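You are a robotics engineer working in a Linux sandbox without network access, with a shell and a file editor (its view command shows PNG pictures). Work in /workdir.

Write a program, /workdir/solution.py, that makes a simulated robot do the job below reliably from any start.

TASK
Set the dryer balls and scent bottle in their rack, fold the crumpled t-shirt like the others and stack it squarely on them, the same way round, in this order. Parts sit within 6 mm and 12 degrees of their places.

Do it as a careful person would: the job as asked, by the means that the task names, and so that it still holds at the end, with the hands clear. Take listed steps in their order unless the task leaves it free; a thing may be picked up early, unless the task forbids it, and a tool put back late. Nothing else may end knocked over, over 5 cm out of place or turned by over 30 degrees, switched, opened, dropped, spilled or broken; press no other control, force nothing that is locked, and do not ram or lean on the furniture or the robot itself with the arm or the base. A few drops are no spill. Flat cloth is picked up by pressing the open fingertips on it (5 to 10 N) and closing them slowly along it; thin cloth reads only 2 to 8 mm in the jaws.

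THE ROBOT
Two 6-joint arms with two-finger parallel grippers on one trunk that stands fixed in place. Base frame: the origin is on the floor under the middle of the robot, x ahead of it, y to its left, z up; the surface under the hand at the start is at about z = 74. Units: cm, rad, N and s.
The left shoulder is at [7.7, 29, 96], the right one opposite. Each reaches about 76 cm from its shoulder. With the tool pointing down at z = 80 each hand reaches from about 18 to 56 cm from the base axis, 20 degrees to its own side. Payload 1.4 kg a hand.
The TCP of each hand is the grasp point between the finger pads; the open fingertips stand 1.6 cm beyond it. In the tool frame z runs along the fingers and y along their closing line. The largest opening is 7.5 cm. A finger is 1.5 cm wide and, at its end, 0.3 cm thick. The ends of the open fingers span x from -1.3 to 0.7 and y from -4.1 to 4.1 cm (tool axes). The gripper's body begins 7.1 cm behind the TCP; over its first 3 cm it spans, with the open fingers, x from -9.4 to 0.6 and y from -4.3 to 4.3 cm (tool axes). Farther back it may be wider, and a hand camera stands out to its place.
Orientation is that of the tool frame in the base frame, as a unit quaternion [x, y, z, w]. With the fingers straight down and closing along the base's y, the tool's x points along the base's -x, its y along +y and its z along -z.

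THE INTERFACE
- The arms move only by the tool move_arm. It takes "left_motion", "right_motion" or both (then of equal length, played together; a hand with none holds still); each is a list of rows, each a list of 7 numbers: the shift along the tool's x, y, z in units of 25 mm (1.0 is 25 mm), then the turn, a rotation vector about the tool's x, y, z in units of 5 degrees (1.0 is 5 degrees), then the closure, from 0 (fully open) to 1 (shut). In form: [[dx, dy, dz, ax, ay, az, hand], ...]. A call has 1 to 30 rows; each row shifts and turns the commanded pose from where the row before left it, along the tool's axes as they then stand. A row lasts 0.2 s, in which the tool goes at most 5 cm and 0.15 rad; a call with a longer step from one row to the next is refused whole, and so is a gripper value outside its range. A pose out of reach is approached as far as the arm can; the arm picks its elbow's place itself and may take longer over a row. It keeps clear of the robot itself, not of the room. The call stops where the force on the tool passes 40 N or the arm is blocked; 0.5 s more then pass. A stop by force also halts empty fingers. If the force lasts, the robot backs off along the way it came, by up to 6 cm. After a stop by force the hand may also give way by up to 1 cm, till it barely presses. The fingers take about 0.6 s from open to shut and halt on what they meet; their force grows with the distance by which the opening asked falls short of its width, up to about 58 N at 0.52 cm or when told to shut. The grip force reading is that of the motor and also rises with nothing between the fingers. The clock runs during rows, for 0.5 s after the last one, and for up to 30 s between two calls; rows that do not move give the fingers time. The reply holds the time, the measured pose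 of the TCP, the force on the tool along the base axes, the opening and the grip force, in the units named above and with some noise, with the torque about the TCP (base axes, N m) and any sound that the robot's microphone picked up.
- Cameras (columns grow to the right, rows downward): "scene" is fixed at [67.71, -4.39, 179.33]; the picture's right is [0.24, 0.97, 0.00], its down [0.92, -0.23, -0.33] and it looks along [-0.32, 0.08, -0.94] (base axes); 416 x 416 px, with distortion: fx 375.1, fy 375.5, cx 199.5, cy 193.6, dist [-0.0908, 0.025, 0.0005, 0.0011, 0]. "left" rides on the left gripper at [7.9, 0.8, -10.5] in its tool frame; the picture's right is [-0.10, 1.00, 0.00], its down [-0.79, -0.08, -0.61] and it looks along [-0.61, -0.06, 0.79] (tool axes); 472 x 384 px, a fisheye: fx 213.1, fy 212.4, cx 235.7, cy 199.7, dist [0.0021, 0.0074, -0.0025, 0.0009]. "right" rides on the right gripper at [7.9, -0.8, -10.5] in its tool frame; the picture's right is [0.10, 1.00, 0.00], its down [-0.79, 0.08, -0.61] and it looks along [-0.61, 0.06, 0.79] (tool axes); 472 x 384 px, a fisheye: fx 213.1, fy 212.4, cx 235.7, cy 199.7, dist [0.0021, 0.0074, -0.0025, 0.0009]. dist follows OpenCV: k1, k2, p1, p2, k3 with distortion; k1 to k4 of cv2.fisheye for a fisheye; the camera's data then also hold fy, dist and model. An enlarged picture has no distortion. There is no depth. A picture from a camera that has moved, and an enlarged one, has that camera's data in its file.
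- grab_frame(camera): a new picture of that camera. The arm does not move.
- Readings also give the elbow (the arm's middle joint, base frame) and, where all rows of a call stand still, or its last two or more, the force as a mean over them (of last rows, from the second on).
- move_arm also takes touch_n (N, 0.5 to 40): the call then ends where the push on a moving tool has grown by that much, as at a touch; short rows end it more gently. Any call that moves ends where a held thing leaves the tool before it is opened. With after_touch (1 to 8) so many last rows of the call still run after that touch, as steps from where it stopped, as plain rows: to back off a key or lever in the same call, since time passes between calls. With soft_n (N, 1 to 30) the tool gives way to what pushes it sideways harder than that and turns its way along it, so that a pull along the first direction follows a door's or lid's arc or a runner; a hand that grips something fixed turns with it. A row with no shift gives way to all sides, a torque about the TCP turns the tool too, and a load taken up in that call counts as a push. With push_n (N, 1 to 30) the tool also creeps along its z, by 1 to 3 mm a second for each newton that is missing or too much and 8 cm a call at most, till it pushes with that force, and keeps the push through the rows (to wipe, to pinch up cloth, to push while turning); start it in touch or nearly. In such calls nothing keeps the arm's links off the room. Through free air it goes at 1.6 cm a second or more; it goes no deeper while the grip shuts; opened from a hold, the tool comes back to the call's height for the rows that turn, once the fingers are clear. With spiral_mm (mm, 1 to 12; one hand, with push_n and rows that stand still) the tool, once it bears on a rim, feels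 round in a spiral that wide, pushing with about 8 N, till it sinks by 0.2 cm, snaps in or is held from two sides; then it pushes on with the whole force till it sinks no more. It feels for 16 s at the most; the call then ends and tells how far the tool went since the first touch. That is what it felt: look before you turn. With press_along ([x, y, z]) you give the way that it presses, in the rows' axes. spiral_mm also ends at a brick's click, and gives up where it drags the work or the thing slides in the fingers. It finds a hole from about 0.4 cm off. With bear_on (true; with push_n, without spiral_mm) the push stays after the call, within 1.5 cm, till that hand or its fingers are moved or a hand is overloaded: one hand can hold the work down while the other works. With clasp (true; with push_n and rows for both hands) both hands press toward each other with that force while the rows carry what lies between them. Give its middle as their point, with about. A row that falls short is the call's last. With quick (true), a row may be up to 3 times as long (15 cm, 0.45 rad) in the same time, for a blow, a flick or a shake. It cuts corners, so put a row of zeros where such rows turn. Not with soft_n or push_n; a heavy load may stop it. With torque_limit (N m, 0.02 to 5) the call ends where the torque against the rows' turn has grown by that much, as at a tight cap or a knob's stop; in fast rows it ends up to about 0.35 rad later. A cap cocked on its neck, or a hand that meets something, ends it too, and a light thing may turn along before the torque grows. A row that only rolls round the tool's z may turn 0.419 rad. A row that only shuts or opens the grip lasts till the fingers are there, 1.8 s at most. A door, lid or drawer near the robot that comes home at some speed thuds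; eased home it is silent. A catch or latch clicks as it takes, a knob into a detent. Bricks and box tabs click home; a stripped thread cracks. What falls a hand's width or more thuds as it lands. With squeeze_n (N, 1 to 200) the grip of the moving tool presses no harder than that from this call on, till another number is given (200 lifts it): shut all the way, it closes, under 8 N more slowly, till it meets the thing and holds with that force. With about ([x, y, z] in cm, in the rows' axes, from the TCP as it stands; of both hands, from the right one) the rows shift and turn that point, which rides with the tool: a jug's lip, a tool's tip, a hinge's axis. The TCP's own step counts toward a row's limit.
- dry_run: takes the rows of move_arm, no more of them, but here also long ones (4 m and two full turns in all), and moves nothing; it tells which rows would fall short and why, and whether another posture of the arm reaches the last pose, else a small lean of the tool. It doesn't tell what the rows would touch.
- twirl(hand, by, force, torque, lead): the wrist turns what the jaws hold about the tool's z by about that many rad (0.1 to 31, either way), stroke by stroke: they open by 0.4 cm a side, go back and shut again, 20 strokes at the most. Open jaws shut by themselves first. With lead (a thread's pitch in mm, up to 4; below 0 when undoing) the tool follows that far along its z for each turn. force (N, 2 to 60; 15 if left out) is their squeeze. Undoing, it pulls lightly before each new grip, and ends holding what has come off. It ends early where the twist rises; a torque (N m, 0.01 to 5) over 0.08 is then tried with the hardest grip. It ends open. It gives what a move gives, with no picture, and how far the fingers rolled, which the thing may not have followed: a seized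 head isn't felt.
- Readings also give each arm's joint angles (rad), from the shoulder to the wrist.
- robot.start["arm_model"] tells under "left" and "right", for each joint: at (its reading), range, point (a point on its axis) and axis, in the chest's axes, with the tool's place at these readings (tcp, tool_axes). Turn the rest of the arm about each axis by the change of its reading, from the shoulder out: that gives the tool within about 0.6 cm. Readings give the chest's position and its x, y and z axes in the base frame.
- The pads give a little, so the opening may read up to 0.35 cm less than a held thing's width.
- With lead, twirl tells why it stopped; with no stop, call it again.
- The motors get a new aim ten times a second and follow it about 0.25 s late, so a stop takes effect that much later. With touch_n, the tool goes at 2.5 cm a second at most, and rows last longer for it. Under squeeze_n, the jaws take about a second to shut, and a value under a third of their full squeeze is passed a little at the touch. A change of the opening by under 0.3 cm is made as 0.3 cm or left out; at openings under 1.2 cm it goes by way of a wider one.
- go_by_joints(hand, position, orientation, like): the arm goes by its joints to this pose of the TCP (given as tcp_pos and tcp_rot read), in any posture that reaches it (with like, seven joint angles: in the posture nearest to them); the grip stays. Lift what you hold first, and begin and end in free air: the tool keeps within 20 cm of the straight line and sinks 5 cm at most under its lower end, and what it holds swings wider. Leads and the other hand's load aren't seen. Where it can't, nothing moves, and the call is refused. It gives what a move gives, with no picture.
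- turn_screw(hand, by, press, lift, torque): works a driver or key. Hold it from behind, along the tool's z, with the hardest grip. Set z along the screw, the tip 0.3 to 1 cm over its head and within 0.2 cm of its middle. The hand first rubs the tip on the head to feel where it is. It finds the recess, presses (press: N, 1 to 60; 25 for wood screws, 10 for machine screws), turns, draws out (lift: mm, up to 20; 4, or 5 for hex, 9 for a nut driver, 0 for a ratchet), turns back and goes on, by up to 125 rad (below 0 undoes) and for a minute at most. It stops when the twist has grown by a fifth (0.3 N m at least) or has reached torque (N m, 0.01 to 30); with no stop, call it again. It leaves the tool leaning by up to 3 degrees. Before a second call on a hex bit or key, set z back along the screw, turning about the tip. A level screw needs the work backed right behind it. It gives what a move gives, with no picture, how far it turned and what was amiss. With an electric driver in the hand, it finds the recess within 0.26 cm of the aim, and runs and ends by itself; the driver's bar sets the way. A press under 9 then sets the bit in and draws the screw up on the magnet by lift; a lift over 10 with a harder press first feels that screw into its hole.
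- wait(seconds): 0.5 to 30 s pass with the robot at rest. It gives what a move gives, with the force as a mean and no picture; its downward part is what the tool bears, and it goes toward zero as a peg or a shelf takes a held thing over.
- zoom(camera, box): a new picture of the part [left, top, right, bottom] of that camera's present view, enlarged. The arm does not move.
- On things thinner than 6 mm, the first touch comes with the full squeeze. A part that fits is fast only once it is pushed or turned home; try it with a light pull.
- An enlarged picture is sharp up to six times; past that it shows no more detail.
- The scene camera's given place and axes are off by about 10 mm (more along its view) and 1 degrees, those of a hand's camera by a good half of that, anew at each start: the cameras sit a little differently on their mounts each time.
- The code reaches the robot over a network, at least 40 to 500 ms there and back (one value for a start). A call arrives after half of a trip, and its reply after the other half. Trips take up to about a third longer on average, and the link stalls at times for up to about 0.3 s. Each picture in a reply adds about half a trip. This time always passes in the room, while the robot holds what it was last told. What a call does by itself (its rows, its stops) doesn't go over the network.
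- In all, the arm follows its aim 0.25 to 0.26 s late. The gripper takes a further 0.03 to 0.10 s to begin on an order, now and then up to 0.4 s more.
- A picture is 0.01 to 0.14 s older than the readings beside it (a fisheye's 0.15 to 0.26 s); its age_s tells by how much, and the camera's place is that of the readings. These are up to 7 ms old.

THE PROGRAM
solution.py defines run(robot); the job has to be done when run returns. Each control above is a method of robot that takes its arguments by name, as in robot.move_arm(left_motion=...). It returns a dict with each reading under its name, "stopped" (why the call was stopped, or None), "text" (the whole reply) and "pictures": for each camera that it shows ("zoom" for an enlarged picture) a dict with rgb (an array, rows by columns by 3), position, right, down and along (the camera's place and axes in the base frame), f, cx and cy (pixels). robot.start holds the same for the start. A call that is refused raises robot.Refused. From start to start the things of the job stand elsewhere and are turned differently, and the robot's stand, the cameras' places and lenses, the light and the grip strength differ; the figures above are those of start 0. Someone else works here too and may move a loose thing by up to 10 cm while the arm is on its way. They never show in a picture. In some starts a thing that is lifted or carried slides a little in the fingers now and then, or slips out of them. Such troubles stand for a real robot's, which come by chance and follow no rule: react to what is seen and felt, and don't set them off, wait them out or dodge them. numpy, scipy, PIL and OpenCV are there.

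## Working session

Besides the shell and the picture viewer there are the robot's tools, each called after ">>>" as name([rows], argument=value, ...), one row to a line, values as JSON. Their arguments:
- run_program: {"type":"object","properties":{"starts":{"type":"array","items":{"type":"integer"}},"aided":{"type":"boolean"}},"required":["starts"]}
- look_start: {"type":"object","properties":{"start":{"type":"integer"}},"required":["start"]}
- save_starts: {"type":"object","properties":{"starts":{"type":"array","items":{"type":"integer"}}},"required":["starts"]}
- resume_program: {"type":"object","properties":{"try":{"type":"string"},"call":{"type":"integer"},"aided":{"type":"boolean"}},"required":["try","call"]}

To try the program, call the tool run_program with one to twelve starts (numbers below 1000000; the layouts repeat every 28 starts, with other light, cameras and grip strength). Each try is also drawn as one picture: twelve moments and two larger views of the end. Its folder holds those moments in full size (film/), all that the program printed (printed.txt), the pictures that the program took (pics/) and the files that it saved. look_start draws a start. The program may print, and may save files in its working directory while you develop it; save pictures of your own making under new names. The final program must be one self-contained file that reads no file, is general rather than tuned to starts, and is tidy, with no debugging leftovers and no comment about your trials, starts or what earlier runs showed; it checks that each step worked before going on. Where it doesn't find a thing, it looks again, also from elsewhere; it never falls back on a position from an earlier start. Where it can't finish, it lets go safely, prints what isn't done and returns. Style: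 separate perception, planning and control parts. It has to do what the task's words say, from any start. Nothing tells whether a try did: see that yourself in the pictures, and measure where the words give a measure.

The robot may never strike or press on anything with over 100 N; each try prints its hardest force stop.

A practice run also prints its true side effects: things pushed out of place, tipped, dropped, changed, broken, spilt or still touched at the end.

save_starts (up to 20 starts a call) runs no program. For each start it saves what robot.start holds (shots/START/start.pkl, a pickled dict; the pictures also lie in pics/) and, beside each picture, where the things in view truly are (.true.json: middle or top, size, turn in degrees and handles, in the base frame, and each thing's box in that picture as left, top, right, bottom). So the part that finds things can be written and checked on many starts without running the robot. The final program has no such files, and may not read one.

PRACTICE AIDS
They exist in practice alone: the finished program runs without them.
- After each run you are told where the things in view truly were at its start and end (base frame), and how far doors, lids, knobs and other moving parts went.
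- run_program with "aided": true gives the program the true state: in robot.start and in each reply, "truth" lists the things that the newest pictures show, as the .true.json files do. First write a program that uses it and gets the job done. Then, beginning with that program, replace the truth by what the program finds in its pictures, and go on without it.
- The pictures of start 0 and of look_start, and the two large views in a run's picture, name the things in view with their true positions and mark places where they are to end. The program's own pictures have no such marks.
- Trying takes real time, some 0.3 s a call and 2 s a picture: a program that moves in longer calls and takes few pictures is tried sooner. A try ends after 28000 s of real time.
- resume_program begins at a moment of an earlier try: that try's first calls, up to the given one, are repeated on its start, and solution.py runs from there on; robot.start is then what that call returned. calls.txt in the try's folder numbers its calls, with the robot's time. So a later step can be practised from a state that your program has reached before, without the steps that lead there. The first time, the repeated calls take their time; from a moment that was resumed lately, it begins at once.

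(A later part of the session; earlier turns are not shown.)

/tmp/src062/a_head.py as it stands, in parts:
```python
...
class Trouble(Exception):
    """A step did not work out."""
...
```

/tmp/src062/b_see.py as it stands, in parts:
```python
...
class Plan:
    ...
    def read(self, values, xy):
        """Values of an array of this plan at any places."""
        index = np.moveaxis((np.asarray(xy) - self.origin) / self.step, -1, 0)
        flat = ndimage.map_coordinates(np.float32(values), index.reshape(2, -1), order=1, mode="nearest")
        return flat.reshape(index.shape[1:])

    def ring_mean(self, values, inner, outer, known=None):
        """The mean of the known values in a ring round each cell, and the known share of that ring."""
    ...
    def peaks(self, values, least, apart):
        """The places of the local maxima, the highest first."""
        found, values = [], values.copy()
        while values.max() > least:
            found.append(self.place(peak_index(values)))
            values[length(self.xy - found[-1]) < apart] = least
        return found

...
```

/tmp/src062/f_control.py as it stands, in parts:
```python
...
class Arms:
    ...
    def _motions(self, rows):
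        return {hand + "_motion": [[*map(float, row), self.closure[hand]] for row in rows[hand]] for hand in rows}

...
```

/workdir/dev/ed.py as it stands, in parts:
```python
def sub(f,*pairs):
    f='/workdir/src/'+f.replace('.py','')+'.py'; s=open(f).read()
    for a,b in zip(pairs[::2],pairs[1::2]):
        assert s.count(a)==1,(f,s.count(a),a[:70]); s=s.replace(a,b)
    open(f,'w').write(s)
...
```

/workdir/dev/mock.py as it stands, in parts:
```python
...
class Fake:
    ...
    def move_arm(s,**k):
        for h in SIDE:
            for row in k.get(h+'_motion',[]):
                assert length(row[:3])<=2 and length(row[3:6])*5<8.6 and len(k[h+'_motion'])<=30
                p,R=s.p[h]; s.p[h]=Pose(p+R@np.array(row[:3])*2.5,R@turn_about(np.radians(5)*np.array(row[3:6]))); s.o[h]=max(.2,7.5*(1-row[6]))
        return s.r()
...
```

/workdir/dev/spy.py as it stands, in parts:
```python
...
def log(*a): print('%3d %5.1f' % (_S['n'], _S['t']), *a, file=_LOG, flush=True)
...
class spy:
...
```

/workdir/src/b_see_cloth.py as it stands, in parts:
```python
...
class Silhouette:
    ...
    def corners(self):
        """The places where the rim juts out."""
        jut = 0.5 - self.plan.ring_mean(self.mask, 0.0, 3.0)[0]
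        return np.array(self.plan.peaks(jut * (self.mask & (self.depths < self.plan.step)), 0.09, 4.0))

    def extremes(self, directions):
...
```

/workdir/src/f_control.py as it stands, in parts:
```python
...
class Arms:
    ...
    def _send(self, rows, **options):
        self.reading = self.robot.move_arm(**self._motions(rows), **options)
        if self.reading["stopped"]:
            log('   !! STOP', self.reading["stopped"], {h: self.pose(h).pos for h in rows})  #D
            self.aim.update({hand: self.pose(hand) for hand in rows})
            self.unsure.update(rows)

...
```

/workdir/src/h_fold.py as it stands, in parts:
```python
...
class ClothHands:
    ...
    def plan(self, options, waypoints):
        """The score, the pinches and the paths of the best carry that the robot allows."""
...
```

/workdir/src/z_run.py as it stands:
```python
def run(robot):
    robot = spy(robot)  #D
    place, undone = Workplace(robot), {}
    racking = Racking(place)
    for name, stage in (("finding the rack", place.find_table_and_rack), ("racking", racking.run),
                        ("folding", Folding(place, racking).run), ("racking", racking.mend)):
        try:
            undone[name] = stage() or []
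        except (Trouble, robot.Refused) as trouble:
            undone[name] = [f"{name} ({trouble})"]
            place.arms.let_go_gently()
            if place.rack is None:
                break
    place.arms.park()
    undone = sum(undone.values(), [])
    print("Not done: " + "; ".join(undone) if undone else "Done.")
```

```bash
cd /workdir; cat src/e_plan_cloth.py
```

```text
PINCH_TILTS = (0, 12, -12, 24, -24, 31, -31, 38, -38, 41)
PLANNED_EASINGS = easings(range(-20, 101, 4), (0, 12, 24), (0.0,))
NEEDED_EASINGS = easings(range(-20, 101, 4), (0, 12, 24, 36), (0.0, 1.5, -1.5, 3.0, -3.0, 5.0, -5.0))
DIP = 5.0
HANG_Z = 116.0
HOIST = ((0.24, 0.1, 0.03), (0.48, 0.45, 0.15), (0.71, 0.8, 0.3), (0.93, 1.0, 0.45), (1.0, 1.0, 0.6), (1.0, 1.0, 1.0))
LAY_AWAY = ((-35.0, 110.5, 0), (-20.0, 88.5, 0), (-8.0, 79.7, 0), (0.0, 77.8, 0))
LAY_FAR_AWAY = ((-37.5, 124.5, 0), (-35.0, 120.0, 0), (-21.0, 106.5, 0), (-6.5, 91.5, 0), (-1.0, 83.0, 0), (0.0, 77.8, 0))
LAY_TOWARD = ((43.5, 112.0, 0), (34.5, 100.0, 0), (24.0, 90.0, 20), (11.5, 80.0, 25), (3.0, 75.5, 25))
NECK_LIFT = [(2.3, 79.0, 0.0), (0.5, 86.0, 0.3), (-0.5, 93.0, 0.3)]
SHAKE_WIDTH, SHOULDER_GRIP, NECK_GRIP = 35.0, 13.8, 7.2
SHOULDER_REACHES = (10.0, 8.5, 7.0)
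CORNER_PULL, USUAL_BITE, BITE_DEPTH = np.array([0.6, 0.1]), 0.63, 6.0
HEAP_AREA, HEAP_DIRECTIONS = 450.0, (125.0, 192.0)
TRAIL, LAST_LEG, EDGE_TURN = 9.0, 20.0, 4.5

Pinch = namedtuple("Pinch", "score spot pose yaw tilt outward")
Waypoint = namedtuple("Waypoint", "point turn lean")
Hold = namedtuple("Hold", "name spots lay")


def fingertip(rot):
    """The point between the fingertips (tool axes) that meets the table first."""
    return FINGERTIP - (np.clip(5 * rot[2, 0], -1.0, 1.0), 0.0, 0.0)


def pinch_options(hand, spot, outward, slack, obstacles, dip=DIP):
    """The ways for a hand to pinch cloth at a spot, closing along the direction outward, give or take slack.

    The outer finger dips, so that it gets under the cloth's edge."""
    out, options = at(unit(bearing(hand, spot)), 0.0), []
    for side, turn, tilt in itertools.product((-90, 90), range(-slack, slack + 1, 10), PINCH_TILTS):
        yaw = outward + side + turn
        rot = attitude(yaw, tilt * unit(yaw) - dip * unit(outward + turn))
        pose = Pose(spot - rot @ fingertip(rot), rot)
        if all(reachable(hand, shifted(pose, shift)) for shift in (0.7 * out - 2 * UP, 4 * UP - out, 4 * UP)):
            room = min(clearance(pose, 4.0, obstacles), 1.0)
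            ease = 0.00035 * tilt ** 2 + 0.1 * max(0, tilt - 38) + 0.0006 * turn ** 2 + 0.001 * abs(wrap(yaw - bearing(hand, spot)))
            options += [Pinch(room - ease, spot, pose, yaw, tilt, outward + turn)] * int(room > -1.0)
    return options


def follow(hand, pinch, waypoints, obstacles, ways=PLANNED_EASINGS):
    """The poses that lead the pinched cloth through the waypoints, or None, and the mean strain of their easing.

    A waypoint without a lean keeps the tilt of the pinch; a lean that cannot be had is lessened."""
    found = []
    for point, turn, lean in waypoints:
        yaw = pinch.yaw + turn
        lean = pinch.tilt * unit(yaw) if lean is None else lean
        leans = [lean] + [0.5 * lean, 0.0 * lean] * bool(lean.any())
        poses = ((strain + 15.0 * k, pose) for k, lean in enumerate(leans)
                 for strain, pose in eased(hand, point, yaw, lean, fingertip(pinch.pose.rot), ways))
        found.append(next(((strain, pose) for strain, pose in poses
                           if reachable(hand, pose, 0.05) and clearance(pose, 0.0, obstacles) > 0.5), None))
        if found[-1] is None:
            return None, math.inf
    return list(map(last, found)), np.mean(list(map(first, found)))


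def carries(hand, options, waypoints, obstacles):
    """Scores, pinches and paths for the best of a hand's pinches with which it can follow its waypoints."""
    found = []
    for pinch in sorted(options, key=first, reverse=True)[:70]:
        poses, strain = follow(hand, pinch, waypoints, obstacles - (0.0, 0.0, 0.0, 1.0))
        if poses:
            found.append((pinch.score - 0.01 * strain, pinch, [pinch.pose] + poses))
    return found


def with_hops(hand, path):
    """A path that begins with each hand rising in its turn, as one does to pinch anew."""
    return [raised(path[0], 5.0 * (hand == rising)) for rising in SIDE] + path


def plan_carries(options, waypoints, obstacles, count=6):
    """The best choices of a pinch for each hand, as scores, pinches and paths. Two arms had better keep apart."""
    hands = list(options)
    found = [carries(hand, options[hand], waypoints[hand], obstacles) for hand in hands] if all(options.values()) else [[]]
    if not all(found):
        return []
    scores = sum(np.ix_(*(list(map(first, choices)) for choices in found)))
    if len(hands) == 2:
        a, b = (np.array([[np.column_stack(arm_balls(hand, pose, HAND_CORNERS)) for pose in with_hops(hand, path)] for _, _, path in choices])
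                for hand, choices in zip(hands, found))
        gaps = np.array([(length(one[:, :, None, :3] - b[:, :, None, :, :3]) - one[:, :, None, 3] - b[:, :, None, :, 3])
                         .min(axis=(1, 2, 3)) for one in a])
        scores = scores + 0.3 * np.minimum(gaps, 4.5) + 0.05 * np.minimum(gaps, 8.0)
    best = zip(*np.unravel_index(np.argsort(-scores, axis=None)[:3 * count:3], scores.shape))
    return [(scores[index], *({hand: choices[k][part] for hand, choices, k in zip(hands, found, index)} for part in (1, 2)))
            for index in best]


def bar_frame(spots):
    """The frame between two pinched spots, with the left hand's on its left, and their distance."""
    way = (spots["left"] - spots["right"])[:2]
    return Frame((spots["left"] + spots["right"]) / 2, angle_of(way) - 90), length(way)


def bar_waypoints(stations, width, heading):
    """Both hands' waypoints for stations of frame, height and lean, from pinches made with the bar at this heading.

    On a short bar the hands lean apart."""
    splay = np.interp(width, (24.0, 32.0), (20.0, 0.0))
    return {hand: [Waypoint(at(frame.world((0.0, side * width / 2)), z), wrap(frame.heading - heading), (lean, -side * splay) @ frame.axes)
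                   for frame, z, lean in stations] for hand, side in SIDE.items()}


def hoist_stations(start, goal, lay):
    """Stations that lift the bar from its start to where a lay into the goal frame begins."""
    way, turn = goal.world((lay[0][0], 0.0)) - start.origin, wrap(goal.heading - start.heading)
    rise = max(HANG_Z, lay[0][1]) - TABLE_Z
    return [(Frame(start.origin + moved * way, start.heading + turned * turn), TABLE_Z + risen * rise, 0) for risen, turned, moved in HOIST]


def lay_stations(goal, lay):
    return [(Frame(goal.world((ahead, 0.0)), goal.heading), z, lean) for ahead, z, lean in lay]


def shoulder_lay(reach):
    """The lay that puts the collar in its place when the hands hold the shoulders so far from its tips."""
    return LAY_TOWARD[:1] + tuple((ahead + 0.45 * reach - 2.65, z, lean) for ahead, z, lean in LAY_TOWARD[1:])


def shoulder_spots(shirt, collar, reach):
    """The places on the shoulders that lie so far from the tips of the collar; the left hand's first, for a lay that ends face down."""
    spots = []
    for side in SIDE.values():
        tip = collar.world((0.0, 5.2 * side))
        misses = 3.0 * np.abs(length(shirt.rim - tip) - reach) + length(shirt.rim - tip - reach * unit(collar.heading + 58 * side))
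        spots.append(shirt.rim[misses.argmin()])
    return spots[::-1] if shirt.face_up else spots


def body_holds(shirt, body):
    """The holds of a roughly open shirt that leave it face down, and those that leave it face up, the most promising first.

    A lay away from the robot turns the shirt over if it lies ahead of the hands."""
    def holds(name, lay, pairs):
        return [Hold(name, [shirt.nearest(body.world((ahead, across * side))) for ahead, across in pair], lay)
                for pair in pairs for side in (1, -1)]

    def ends_face_up(hold):
        bar, _ = bar_frame(dict(zip(SIDE, hold.spots)))
        return shirt.face_up != (bar.local(shirt.centre)[0] > 0)

    hems = holds("hem", LAY_FAR_AWAY, [((45, left), (45, -18)) for left in (18, 10, 6)])
    hips = holds("hips", LAY_FAR_AWAY, [((left, 18), (right, -18)) for left, right in ((45, 34), (34, 45), (36, 36), (28, 38))])
    yokes = holds("yoke", LAY_FAR_AWAY, [((2, 18), (2, -18))])
    sides = holds("side", LAY_AWAY, [((14, 26), (ahead, 18))[::order] for order in (1, -1) for ahead in (45, 35)])
    hems += holds("hem", LAY_AWAY, [((45, left), (45, -18)) for left in (18, 8)])
    waists = [] if shirt.face_up else holds("waist", LAY_AWAY, [((27, 18), (27, -18))])
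    return list(itertools.filterfalse(ends_face_up, waists + hems + sides + hips + yokes)), list(filter(ends_face_up, sides + yokes))


def outer_spots(shirt, chance):
    """The corners of the shirt, and other places all round its rim."""
    return list(shirt.corners()), list(shirt.extremes(chance.uniform(0.0, 72.0) + np.arange(0.0, 360.0, 72.0)))


def corner_holds(shirt, chance):
    """Holds at any two corners, rather neighbours and rather near ones; then such at other places of the rim.

    A bundle gets the short lay alone, for the long one might leave it out of reach."""
    holds, lays = [], (LAY_FAR_AWAY, LAY_AWAY) if shirt.area > HEAP_AREA else (LAY_AWAY,)
    for spots in outer_spots(shirt, chance):
        spots.sort(key=lambda spot: angle_of(spot - shirt.centre))
        pairs = [(skip + chance.uniform(0.0, 1.2) + 0.035 * (spot + spots[k - skip])[0], spot, spots[k - skip])
                 for skip in (1, 2) for k, spot in enumerate(spots) if skip < len(spots)]
        holds += [Hold("corners", sorted(pair, key=last, reverse=True), lay) for _, *pair in sorted(pairs, key=first) for lay in lays]
    return holds


def reversal_waypoints(corner, end):
    """A way that lifts the shirt by a corner and lays it down from right to left, so that this corner lies at the place end."""
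    places = ((corner, 80.0), (corner, 95.0), (end - (0.0, 38.0), 114.0), (end - (0.0, 18.0), 93.0), (end, 77.0))
    return [Waypoint(at(place, z), 0.0, None) for place, z in places]


def stretched_sleeve(grip):
    """Where a place on a sleeve's upper edge (in the shirt's frame) lies when the sleeve is spread out."""
    side = np.sign(grip[1])
    way = (grip[0], side * grip[1] - 5.2)
    return ((0.0, 5.2) + min(length(way) - 0.7, 20.3) * unit(max(angle_of(way), 57.0))) * (1, side)


def flap_waypoints(start, end, lift, drop):
    """An arc that turns a flap over and ends by drop above the cloth."""
    lift = min(lift, 0.42 * length(end - start))
    return [Waypoint(at(start + (end - start) * (1 - math.cos(math.pi * share)) / 2,
                        TABLE_Z + 0.6 + lift * math.sin(math.pi * share) + drop * share), 0.0, None)
            for share in (0.2, 0.4, 0.6, 0.8, 1.0)]


def crease_pull(points, held, crease):
    """How to move the held edge of a flap so that its crease, now through the points, comes to lie at this distance from the axis."""
    middle = points.mean(axis=0)
    ahead, across = (points - middle).T
    slope = ahead @ across / (ahead @ ahead + 40.0)
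    now = middle[1] + slope * (held[0] - middle[0])
    return np.clip(1.7 * np.array([slope * (held[1] - now), crease - now]), (-2.5, -3.5), (2.5, 3.5))


def neck_grips(strip, frame, wider):
    """Where each hand takes the neck end of the strip (in its frame): beside the collar, short of the rounded corner."""
    backward, grips = Frame(frame.origin, frame.heading + 180), {}
    for hand, side in SIDE.items():
        across = side * (np.clip(side * strip.sides(frame, 4.5)[int(side > 0)] - 1.7, 5.6, NECK_GRIP) + wider)
        grips[hand] = (0.9 - strip.end(backward, -across), across)
    return grips


def neck_waypoints(frame, grips, stations):
    """Both hands' waypoints at the neck, for stations of distance along the shirt, height and share of the wrist's turn."""
    return {hand: [Waypoint(at(frame.world((ahead, grips[hand][1] - 0.1 * side)), z), 10.0 * side * share, None)
                   for ahead, z, share in stations] for hand, side in SIDE.items()}


def half_fold_stations(end):
    """The arc that carries the raised neck over the fold, down to so far along the shirt."""
    arc = [(end - 20.5 + 20.0 * math.sin(angle), 75.5 + 18.0 * math.cos(angle), 0.3 + 0.55 * math.sin(angle))
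           for angle in np.radians([10, 30, 55, 75])]
    return arc + [(end, 76.0, 1.0)]


def drag_waypoints(package, grip, pile, direction):
    """A way that draws a folded shirt by a grip at its corner onto the pile. Its last leg comes from this direction of the pile's frame.

    The hand turns as the shirt trails behind it."""
    goal = grip + CORNER_PULL
    x, y = goal + LAST_LEG * unit(direction)
    points = [at(package.world(grip), TABLE_Z + 2.0)]
    x0, y0 = pile.local(points[0])
    way = [(np.interp(across, (y + 4.0, max(y0, 30.0)), (x + 1.0, x0)), across, z)
           for across, z in ((24.0, 77.5), (16.0, 83.0), (y + 4.0, 86.5)) if across < y0 - 3.0]
    way += [(x, y, 87.0), (*(goal + 0.45 * LAST_LEG * unit(direction)), 84.0), (*goal, 80.0)]
    points += [at(pile.world(point[:2]), point[2]) for point in way]
    start = trail = package.heading + angle_of(grip)
    waypoints = [Waypoint(points[0], 0.0, np.zeros(2))]
        count = int(length(b - a) / 9.0) + 1
        for share in np.arange(1, count + 1) / count:
            for _ in range(10):
                trail += math.degrees(math.sin(math.radians(angle_of(b - a) - trail)) * length((b - a)[:2]) / (10 * count * TRAIL))
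            waypoints.append(Waypoint(a + share * (b - a), trail - start, np.zeros(2)))
    return waypoints


def square_drag(package, grip, pile):
    """The way onto the pile at whose end the shirt lies square with it, though the pile's edge turns it a little."""
    ways = [drag_waypoints(package, grip, pile, direction) for direction in range(12, 50)]
    log('   direction', 12 + np.argmin([abs(wrap(package.heading + way[-1].turn + EDGE_TURN - pile.heading)) for way in ways]))  #D
    return min(ways, key=lambda way: abs(wrap(package.heading + way[-1].turn + EDGE_TURN - pile.heading)))


class Site:
    """Chooses where on the table the shirt is laid: clear of the rack and the pile, in reach and in view."""

    def __init__(self, table, rack, pile, camera):
        self.table, self.rack, self.pile, self.camera = table, rack, pile, camera
        self.for_folding = self._best((20, 42), self._folding_margins)
        self.for_lay = {LAY_AWAY: self._best((46, 75), self._shaking_margins), LAY_FAR_AWAY: self._best((55, 78), self._drawing_margins)}
        self.middle = self.for_lay[LAY_AWAY][0].world((-14.0, 0.0))

    def suits(self, frame):
        """Whether a flat shirt can be folded where it lies."""
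        grid = [(*f.origin, f.heading) for f in (frame, self.for_folding[0])]
        here, best = self._scores(np.array(grid), self._folding_margins)
        log('   suits %.1f %.1f' % (here, best))  #D
        return here > min(best, 0.0) - 3.5 and frame.origin[0] > self.table.near + 0.3

    @staticmethod
    def _scores(grid, margins):
        """The softened least margin of each frame in a grid of x, y and heading."""
        c, s = (wave(np.radians(grid[:, 2:])) for wave in (np.cos, np.sin))

        def world(points):
            x, y = np.reshape(points, (-1, 2)).T
            return grid[:, None, :2] + np.stack([c * x - s * y, s * x + c * y], axis=-1)

        terms = np.array([term.min(axis=1) for term in margins(world)])
        return -1.5 * np.log(np.exp(-np.maximum(terms, -40) / 1.5).sum(axis=0)) - 0.015 * np.abs(wrap(grid[:, 2] - 5))

    def _best(self, x_range, margins):
        grid = np.moveaxis(np.mgrid[x_range[0]:x_range[1]:1.5, -48:20:1.5, -30:61:5], 0, -1).reshape(-1, 3)
        frames = []
        for index in np.argsort(-self._scores(grid, margins))[:600]:
            if len(frames) < 5 and all(length((grid[index] - (*f.origin, f.heading)) * (1, 1, 0.3)) > 3.0 for f in frames):
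                if not frames: log('   site', grid[index], self._scores(grid[index:index + 1], margins))  #D
                frames.append(Frame(grid[index, :2], grid[index, 2]))
        return frames

    def _room(self, points):
        return np.minimum(self.rack.distance(points, RACK_SIZE), self.pile.distance(points, PILE_SIZE)) - 1.0

    def _in_view(self, points):
        pixels = self.camera.pixels(at(points, TABLE_Z))
        return 0.3 * np.minimum(pixels, self.camera.lit.shape[::-1] - pixels).min(axis=-1) + 3.0

    def _shaking_margins(self, world):
        """For the frame in which a lay away from the robot ends."""
        cover = np.array([(x, y) for x in (-28, -19, -10, 0) for y in (-1, -0.5, 0, 0.5, 1)]) * (1, 21)
        cover[:5, 1] *= 0.55
        yield self._room(world(cover))
        yield self._in_view(world(cover))
        yield world([(-29, -8), (-29, 8)])[..., 0] - max(self.table.near + 1.0, 24.0)
        yield self.table.far - world(cover[-5:])[..., 0]
        for hand, side in SIDE.items():
            yield 67.5 - stretch(hand, world((0.0, side * SHAKE_WIDTH / 2)))
            yield world((LAY_AWAY[0][0], side * SHAKE_WIDTH / 2))[..., 0] - 25.0

    def _drawing_margins(self, world):
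        """For the frame in which a lay ends that draws the shirt out lengthwise by its hem."""
        cover = SHIRT_COVER - (SHIRT_LENGTH, 0.0)
        yield self._room(world(cover)) + 1.0
        yield self._in_view(world(cover[::2]))
        yield 0.7 * (world(cover)[..., 0] - self.table.near - 1.0)
        yield self.table.far - world(cover)[..., 0]
        for hand, side in SIDE.items():
            yield 2.0 * (69.0 - stretch(hand, world((0.0, side * BODY_HALF))))
            start = world((LAY_FAR_AWAY[0][0], side * BODY_HALF))
            yield np.minimum(start[..., 0] - 29.0, 68.0 - stretch(hand, start))

    def _folding_margins(self, world):
        """For the frame of the flat shirt."""
        yield self._room(world(SHIRT_COVER))
        yield self._in_view(world(SHIRT_COVER[::2]))
        yield world([(2.0, -NECK_GRIP), (2.0, NECK_GRIP)])[..., 0] - 26.0
        yield 2.0 * (world(SHOULDER_LINE)[..., 0] - self.table.near - 2.0)
        yield self.table.far - world(SHIRT_COVER[::2])[..., 0]
        for side in (1, -1):
            flap = world([(38.0, 15.0 * side), (38.0, 0.0)])
            yield np.max([((65.5, 69.5) - stretch(hand, flap)).min(axis=1, keepdims=True) for hand in SIDE], axis=0)
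        for hand, side in SIDE.items():
            yield 73.0 - stretch(hand, world((LAY_TOWARD[0][0], side * SHOULDER_GRIP)))
            yield 66.0 - stretch(hand, world([(31.0, side * NECK_GRIP), (2.0, side * NECK_GRIP)]))
```

```bash
cd /workdir; cp -r src /tmp/src063pre; cat src/*.py | grep -v '#D$' > /tmp/final.py; wc /tmp/final.py; for n in 120 125 130 135 140; do echo $n $(awk -v n=$n 'length>n' /tmp/final.py | wc -l); done; grep -n -v '#D$' src/*.py | awk -F: '{l=$0; sub(/^[^:]*:[^:]*:/,"",l); if (length(l)>120) print $1":"$2":"length(l)}' | cut -d: -f1 | sort | uniq -c; python3 -m pyflakes /tmp/final.py; python3 -c "import black" ; python3 -c "import autopep8"; python3 -c "import yapf"; cat dev/ed.py; cat dev/mock.py
```

```text
  2915  18403 153931 /tmp/final.py
120 113
125 70
130 40
135 17
140 7
      4 src/a_head.py
      5 src/b_see.py
     14 src/b_see_cloth.py
      1 src/c_eyes.py
     11 src/d_plan.py
     21 src/e_plan_cloth.py
     10 src/f_control.py
     23 src/g_job.py
     24 src/h_fold.py
def sub(f,*pairs):
    f='/workdir/src/'+f.replace('.py','')+'.py'; s=open(f).read()
    for a,b in zip(pairs[::2],pairs[1::2]):
        assert s.count(a)==1,(f,s.count(a),a[:70]); s=s.replace(a,b)
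    open(f,'w').write(s)
def between(f,a,b,new):
    f='/workdir/src/'+f.replace('.py','')+'.py'; s=open(f).read(); assert s.count(a)==1,(f,s.count(a),a); i=s.index(a); j=s.index(b,i+1) if b else len(s)
    open(f,'w').write(s[:i]+new+s[j:])
# smoke test of the cloth part with ideal arms and replayed pictures
import sys,os; os.chdir('/tmp'); sys.path.insert(0,'/workdir/dev')
exec(open("/workdir/dev/lib.py").read())
exec(open('/workdir/dev/spy.py').read().replace("open('log.txt', 'a')","sys.stdout"))
mark=keep=lambda *a:None
RUN='048/0'; line=[l for l in open('/workdir/runs/048_start0/marks.txt') if l.startswith('spread')][0]; state=eval(line.split(' ',2)[2])
class Fake:
    Refused=ValueError
    def __init__(s): s.start=cam.load(0); s.p=dict(state['arms']['aim']); s.o={h:7.5 for h in SIDE}
    def r(s,**k):
        d=dict(stopped=None,time_s=0,text='every',pictures=s.start['pictures'])
        for h,(p,R) in s.p.items(): d.update({h+'_tcp_pos':[p[0],p[1],max(p[2],74-(R@FINGERTIP)[2])],h+'_tcp_rot':Rotation.from_matrix(R).as_quat(),h+'_opening':s.o[h],h+'_ft_force':[0,0,0],h+'_joint angles':[0]*7})
        return d
    def move_arm(s,**k):
        for h in SIDE:
            for row in k.get(h+'_motion',[]):
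                assert length(row[:3])<=2 and length(row[3:6])*5<8.6 and len(k[h+'_motion'])<=30
                p,R=s.p[h]; s.p[h]=Pose(p+R@np.array(row[:3])*2.5,R@turn_about(np.radians(5)*np.array(row[3:6]))); s.o[h]=max(.2,7.5*(1-row[6]))
        return s.r()
    def dry_run(s,**k): assert len(k['left_motion'])<=30; return s.r()
    wait=grab_frame=go_by_joints=r
f=restore(Fake(),0,{k:{n:v for n,v in d.items() if n!='shakes'} for k,d in state.items()})
seq=iter(eval(sys.argv[1]) if len(sys.argv)>1 else [159,187,203,203,218,232,244,257]+[280]*9)
def look():
    n=next(seq); print('LOOK',n); return find_shirt(getview(RUN,n),(48,-8),36,f.place.pile)
f.place.look_at_shirt=look; f.eyes.zoom=lambda *a:getview(RUN,270); f.eyes.hand=lambda h:getview(RUN,303 if f.arms.aim['right'].pos[2]<0 else 277)
f.hands.sight=lambda h,s,spot:spot; f.hands.keep=None; package_faults=lambda *a:{}; f.hands.miss=lambda *a:np.zeros(3); f.place.find_pile=lambda:None; f.place.look_at_pile=lambda *a:True
f.racking.mend=lambda:[]; f.place.overlook_pile=lambda:f.arms.travel({'right':overlook('right',at(f.place.pile.origin,PILE_Z))}); _F=iter([(np.array([2.,-2.]),1.),(np.array([0.,3.]),1.),(np.array([0.,3.]),1.)]); stack_fault=lambda *a:next(_F); ROUNDS=1
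t=time.time(); _print(f.run(),time.time()-t)
python3.13: No module named pyflakes
Traceback (most recent call last):
  File "<string>", line 1, in <module>
    import black
ModuleNotFoundError: No module named 'black'
Traceback (most recent call last):
  File "<string>", line 1, in <module>
    import autopep8
ModuleNotFoundError: No module named 'autopep8'
Traceback (most recent call last):
  File "<string>", line 1, in <module>
    import yapf
ModuleNotFoundError: No module named 'yapf'
```

```bash
cd /workdir; grep -il "refus" runs/*/printed.txt | head; grep -ih "refus" runs/0[56]*/printed.txt | sort | uniq -c | head; cat dev/lib.py dev/spy.py; ls runs | sed 's/.*start//' | sort -n | uniq | tr '\n' ' '
```

```text
runs/003_start11/printed.txt
import glob,numpy as np
np.set_printoptions(precision=2,suppress=True,linewidth=220)
for _f in sorted(glob.glob('/workdir/src/*.py')): exec(compile(open(_f).read(),_f,'exec'))
import cam,pickle,json,time
def show(plan,*marks,vals=None,s=1):
    L=np.stack([plan.light+plan.warm/3-plan.green/3,plan.light+plan.warm/3+plan.green*2/3,plan.light-plan.warm*2/3-plan.green/3],-1)+np.array([4.95,4.77,4.5])
    im=np.clip(np.exp(L),0,255).astype(np.uint8) if vals is None else np.repeat(np.uint8(np.clip(vals,0,1)*255)[...,None],3,-1)
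    im[~plan.seen]//=3; im=cv2.resize(im,None,fx=s,fy=s)
    for k,m in enumerate(marks):
        for q in np.reshape(m,(-1,2)):
            i,j=((q-plan.origin)/plan.step+.5)*s; cv2.circle(im,(int(j),int(i)),2,[(255,0,0),(0,0,255),(255,255,0),(255,0,255)][k%4],-1)
    return im[::-1,::-1].copy()
def handview(i,e,h):
    s=cam.load(i); tool=Pose(np.array(s[h+'_tcp_pos']),Rotation.from_quat(s[h+'_tcp_rot']).as_matrix())
    v=View(s['pictures'][h]); ME=mount_error(v,tool); W=wood_tone(v)
    tool=Pose(*e['pose'][h]); v=View(e['pic'],W); v.position=v.position+tool.rot@ME; v.tool=tool; v.opening=e['opening'][h]
    return v
def draw(v,rgb,*sets,s=2,box=None):
    im=cv2.resize((255*(rgb/255.)**.75).astype(np.uint8),None,fx=s,fy=s,interpolation=cv2.INTER_CUBIC)
    for k,P in enumerate(sets):
        for u in v.pixels(P).reshape(-1,2):
            if np.abs(u).max()<2000: cv2.circle(im,tuple(np.int32((u+.5)*s)),1,[(0,255,0),(255,0,0),(0,0,255)][k],-1)
    return im
log=lambda *a:None
def views(run):
    out={}; f=open('/workdir/runs/'+run.replace('/','_start')+'/views.pkl','rb')
    while True:
        try: r=pickle.load(f); out[r[0]]=r
        except EOFError: return out
def getview(run,call):
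    V=views(run); n,d,wood,truth=V[max(k for k in V if k<=call)]; p=cam.loadpic(cam.picfile(run,n)); v=View(p,wood); vars(v).update(d); v.rgb=p['rgb']; v.truth=truth
    if v.tool is not None: v.tool=Pose(*v.tool)
    return v

def zoomview(run,call):
    V=views(run); return getview(run,max(k for k in V if k<=call and V[k][1]['tool'] is None and 'zoom' in cam.picfile(run,k)))
def looks(run): return [l for l in open('/workdir/runs/'+run.replace('/','_start')+'/log.txt') if re.search(r'^\d+ +[\d.]+ shirt \[',l)]


import time, pickle
np.set_printoptions(precision=1, suppress=True, linewidth=200)
_LOG = open('log.txt', 'a'); _S = {'t': 0, 'truth': [], 'n': 0, 'cap': 1500, 'T0': time.time()}
def log(*a): print('%3d %5.1f' % (_S['n'], _S['t']), *a, file=_LOG, flush=True)
def tr(name, p):
    T = [np.array(t['centre']) for t in _S['truth'] if name in t['name']]
    return 'true-seen %s' % (min(T, key=lambda c: length(c - p)) - p) if T else ''
class spy:
    def __init__(s, robot): s.r = robot; s.start = robot.start; s.Refused = robot.Refused
    def __getattr__(s, n):
        def call(**k):
            r = getattr(s.r, n)(**k); _S['n'] += 1; _S['t'] = r.get('time_s', _S['t'])
            if _S['t'] > _S['cap']: raise TimeoutError('cap')
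            if r.get('pictures'): _S['truth'] = r.get('truth', [])
            return r
        return call
_print = print
def print(*a, **k):
    _print(*a, **k)
    if 'file' not in k: log('PRINT', *a)
def keep(view, wood):
    d = {k: v for k, v in vars(view).items() if k not in ('tone', 'lit')}
    if d['tool'] is not None: d['tool'] = tuple(d['tool'])
    pickle.dump((_S['n'], d, wood, _S['truth']), open('views.pkl', 'ab'))
def tb():
    R = [t for t in _S['truth'] if 'rack' in t['name']]; B = [t for t in _S['truth'] if 'bottle' in t['name']]
    if not R or not B: return ''
    c = np.array(B[0]['centre']); s = min((at(Frame(R[0]['centre'], R[0]['yaw'] + k).world(SOCKET), RACK_Z + 3.2) for k in (0, 180)), key=lambda p: length(p - c))
    return 'TRUE middle-socket %s tilt %s' % (c - s, B[0]['tilt'])
def _shirt(): return next((t for t in _S['truth'] if 'lies_open' in t), None)
def _pile(): return max((t for t in _S['truth'] if 'folded' in t['name'] and 'lies_open' not in t), key=lambda t: t['centre'][2], default=None)
def ts():
    t = _shirt()
    return 'TRUE c %s open %.2f neck %s top %.1f wall %.0f' % (np.array(t['centre']), t['lies_open'], np.array(t['neck']), t['top_z'], time.time() - _S['T0']) if t else ''
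def tp(F):
    t = _pile()
    return 'TRUE-seen %s %.1f' % (np.array(t['centre'][:2]) - F.origin, wrap(t['yaw'] + 90 - F.heading)) if t else ''
def te():
    t, p = _shirt(), _pile()
    if not t or not p: return ''
    F = Frame(p['centre'], p['yaw'] + 90)
    return 'ON PILE centre %s neck %s corners %s hem %s' % (F.local(t['centre']), F.local(t['neck']), F.local(t['corners']).ravel(), F.local(t['own_corners'][:2]).ravel())
def lit(x):
    if isinstance(x, Frame): return 'Frame(%r, %r)' % (x.origin.tolist(), x.heading)
    if isinstance(x, np.ndarray): return 'np.array(%r, %r).reshape(%r)' % (x.tolist(), x.dtype.name, x.shape)
    if isinstance(x, np.generic): return repr(x.item())
    if isinstance(x, dict): return '{%s}' % ', '.join('%r: %s' % (k, lit(v)) for k, v in x.items())
    if hasattr(x, '_fields'): return '%s(%s)' % (type(x).__name__, ', '.join(map(lit, x)))
    if isinstance(x, list): return '[%s]' % ', '.join(map(lit, x))
    if isinstance(x, tuple): return '(%s,)' % ', '.join(map(lit, x)) if x else '()'
    return repr(x)
def mark(name, f):
    skip = ('robot', 'reading', 'arms', 'eyes', 'place', 'hands', 'site', 'racking', 'scene_camera', 'chance')
    state = {k: {n: v for n, v in vars(o).items() if n not in skip} for k, o in dict(place=f.place, arms=f.arms, eyes=f.eyes, hands=f.hands, fold=f).items()}
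    open('marks.txt', 'a').write('%s %d %s\n' % (name, _S['n'], lit(state)))
def restore(robot, n, state):
    _S['n'] = n; robot = spy(robot); place = Workplace.__new__(Workplace); arms = place.arms = Arms.__new__(Arms); eyes = place.eyes = Eyes.__new__(Eyes)
    arms.robot = eyes.robot = robot; eyes.arms = arms; arms.reading = robot.wait(seconds=.5); eyes.scene_camera = View(robot.grab_frame(camera='scene')['pictures']['scene'])
    f = Folding(place, Racking(place)); place.bottle_axis, place.bottle_handled = UP, True
    for k, o in dict(place=place, arms=arms, eyes=eyes, hands=f.hands, fold=f).items(): vars(o).update(state[k])
    f.site = Site(place.table, place.rack, place.pile, eyes.scene())
    return f
_run = run
def run(robot):
    try: _run(robot)
    except Exception as e:
        import traceback; t = traceback.extract_tb(e.__traceback__); print('CRASH', repr(e), [(f.name, f.lineno) for f in t[-4:]])
0 1 2 3 4 5 6 7 8 9 10 11 12 13 14 15 16 17 18 19 20 21 22 23 24 25 26 27 
```

```bash
cd /workdir; cat > dev/e65.py <<'EOF'
import sys; sys.path.insert(0,'/workdir/dev')
from ed import *
sub('f_control','''        self.reading = self.robot.move_arm(**self._motions(rows), **options)
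''','''        try:
            self.reading = self.robot.move_arm(**self._motions(rows), **options)
        except self.robot.Refused as refusal:
            raise Trouble(f"a move was refused ({refusal})") from refusal
''')
sub('b_see_cloth','''        jut = 0.5 - self.plan.ring_mean(self.mask, 0.0, 3.0)[0]
        return np.array(self.plan.peaks(jut * (self.mask & (self.depths < self.plan.step)), 0.09, 4.0))
''','''        juts = (0.5 - self.plan.ring_mean(self.mask, 0.0, 3.0)[0]) * (self.mask & (self.depths < self.plan.step))
        return np.array(self.plan.peaks(juts, min(0.09, 0.9 * juts.max()), 4.0))
''')
sub('z_run','''        except (Trouble, robot.Refused) as trouble:
''','''        except Exception as trouble:  # whatever has gone wrong, the hands let go safely
            import traceback; log('EXC', traceback.format_exc()[-400:])  #D
''')
s=open('/workdir/dev/spy.py').read()
s=s.replace("raise TimeoutError('cap')","raise Cap('cap')").replace("class spy:","class Cap(BaseException): pass\nclass spy:").replace("    except Exception as e:\n        import traceback","    except (Exception, Cap) as e:\n        import traceback")
open('/workdir/dev/spy.py','w').write(s)
EOF
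python dev/e65.py; dev/build.sh spy.py; python dev/mock.py | tail -5; cat dev/judge.py dev/sp.py; cat dev/cam.py | head -30
```

```text
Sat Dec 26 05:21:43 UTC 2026
147   0.0    shut [0.2]
148   0.0    carried {'right': (array([0., 0., 0.]), 0.2)}
Folding the shirt anew: it did not lie square on the pile.
150   0.0 PRINT Folding the shirt anew: it did not lie square on the pile.
['the shirt is not folded and stacked'] 13.686415433883667
import sys
from lib import *
# judge.py run/start ... : the package on the table, then the pile before and after, seen from above in the pile's true frame
def topview(v, F, z, half=19, s=6):
    g=(half-(np.arange(2*half*s)+.5)/s); P=F.world(np.stack(np.meshgrid(g,g,indexing='ij'),-1)); uv=v.pixels(at(P,z)).astype(np.float32)
    im=cv2.remap(v.rgb,uv[...,0],uv[...,1],cv2.INTER_CUBIC); im=(255*(im/255.)**.7).astype(np.uint8)
    for grow,c in ((0,(255,255,255)),(2.5,(255,0,0))):
        a,b=np.array(PILE_SIZE)/2+grow; cv2.rectangle(im,(int((half-b)*s),int((half-a)*s)),(int((half+b)*s),int((half+a)*s)),c,1)
    return im
ims=[]
for r in sys.argv[1:]:
    V=views(r); L=open('/workdir/runs/'+r.replace('/','_start')+'/log.txt').read().splitlines()
    piles=[t for k in V for t in V[k][3] if 'folded' in t['name'] and 'lies_open' not in t and t['centre'][2]>76]
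    if not piles or not [l for l in L if ' package ' in l]: continue
    F=Frame(piles[-1]['centre'],piles[-1]['yaw']+90); pk=[l for l in L if ' package ' in l][-1]; n=int(pk.split()[0])
    x,y,h=map(float,re.findall(r'-?\d+\.?\d*',pk.split('package')[1])[:3]); ks=sorted(V)
    row=[topview(getview(r,n),Frame((x,y),h),75.0)]
    hand=[k for k in ks if V[k][1]['fisheye']]; zs=[k for k in ks if not V[k][1]['fisheye']]
    row+=[topview(getview(r,zs[-1]),F,79.3),topview(getview(r,hand[-1]),F,79.3)]
    cv2.putText(row[0],r,(4,14),0,.5,(255,255,0)); ims+=row
cam.save('a',cam.grid(ims,6))
# sp.py RUN [starts]: the course of the spreading, short
import sys,glob,re
run=sys.argv[1]; want=sys.argv[2:]
for d in sorted(glob.glob(f'/workdir/runs/{run}_start*'),key=lambda d:int(d.split('start')[1])):
    s=d.split('start')[1]
    if want and s not in want: continue
    out=[]; act=''
    for l in open(d+'/log.txt'):
        m=re.search(r'^(\d+) +([\d.]+) shirt \[.*area (\d+) collar \[.*?\] (-?\d+) ([\d.]+) body \[.*?\] (-?\d+) ([\d.]+) (\w+)',l)
        if m: out.append(f"{act}>{m[3]}/{m[5][1:]}/{m[7][:3]}{'^' if m[8]=='True' else ''}"); act=' '
        elif 'shoulder lay' in l: act+='S'
        elif '  hold ' in l: act+=l.split()[3][:3]+l.split()[4][0].upper()
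        elif 'reversal' in l: act+='R'
        elif ' over [' in l: act+=' over'+l.split(']')[1].split()[0]
        elif ' tug ' in l: act+='T'
        elif ' pinch ' in l and 'left' in l and 'right' in l and act[-1:]=='S': act+='p'
        elif 'taut' in l: act+='t'
        elif 'STOP' in l and out: act+='!' if 'force' in l else 'b'
        elif 'PRINT' in l and out:
            t=l.split('PRINT ')[1]
            act+='['+('nocloth' if 'no cloth' in t else 'short' if 'short' in t else 'moved' if 'not lie where' in t else 'stop' if 'stopped' in t else 'reach' if 'reach' in t else t.split(': ')[-1].strip()[:22])+']'
        elif re.search(r'\d strip \[',l) and 'F' not in act: act+=' F%d'%float(l.split()[1])
        elif ' half [' in l: act+=' half'
        elif ' package ' in l: act+=' pkg'
    print('==',s,''.join(out),act)
import numpy as np, cv2, pickle, json
def project(p, P):
    P=np.asarray(P,float); d=P-np.asarray(p['position'])
    x=d@np.asarray(p['right']); y=d@np.asarray(p['down']); z=d@np.asarray(p['along'])
    m=p.get('model'); k=p.get('dist')
    if m=='fisheye':
        r=np.hypot(x,y); t=np.arctan2(r,z); t2=t*t
        td=t*(1+t2*(k[0]+t2*(k[1]+t2*(k[2]+t2*k[3])))); s=td/np.maximum(r,1e-9)
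        a,b=x*s,y*s
    else:
        z=np.maximum(z,1e-3)
        a,b=x/z,y/z
        if k is not None:
            r2=a*a+b*b; g=1+r2*(k[0]+r2*(k[1]+r2*k[4]))
            a,b=a*g+2*k[2]*a*b+k[3]*(r2+2*a*a), b*g+k[2]*(r2+2*b*b)+2*k[3]*a*b
    return np.stack([p['f']*a+p['cx'], p.get('fy',p['f'])*b+p['cy']],-1)
def top(p, z=74., xr=(15,95), yr=(-85,65), s=4):
    # image: up = +x, left = +y
    xs=xr[1]-(np.arange(int((xr[1]-xr[0])*s))+.5)/s
    ys=yr[1]-(np.arange(int((yr[1]-yr[0])*s))+.5)/s
    X,Y=np.meshgrid(xs,ys,indexing='ij')
    uv=project(p,np.stack([X,Y,np.full_like(X,z)],-1)).astype(np.float32)
    return cv2.remap(p['rgb'],uv[...,0],uv[...,1],cv2.INTER_CUBIC)
def load(i): return pickle.load(open(f'/workdir/shots/{i}/start.pkl','rb'))
def truth(i):
    out={}
    for c in ('scene','left','right'):
        for t in json.load(open(f'/workdir/shots/{i}/pics/000_{c}.true.json'))['things']:
            out[(t['name'],tuple(t['centre']))]=t
    return list(out.values())
```

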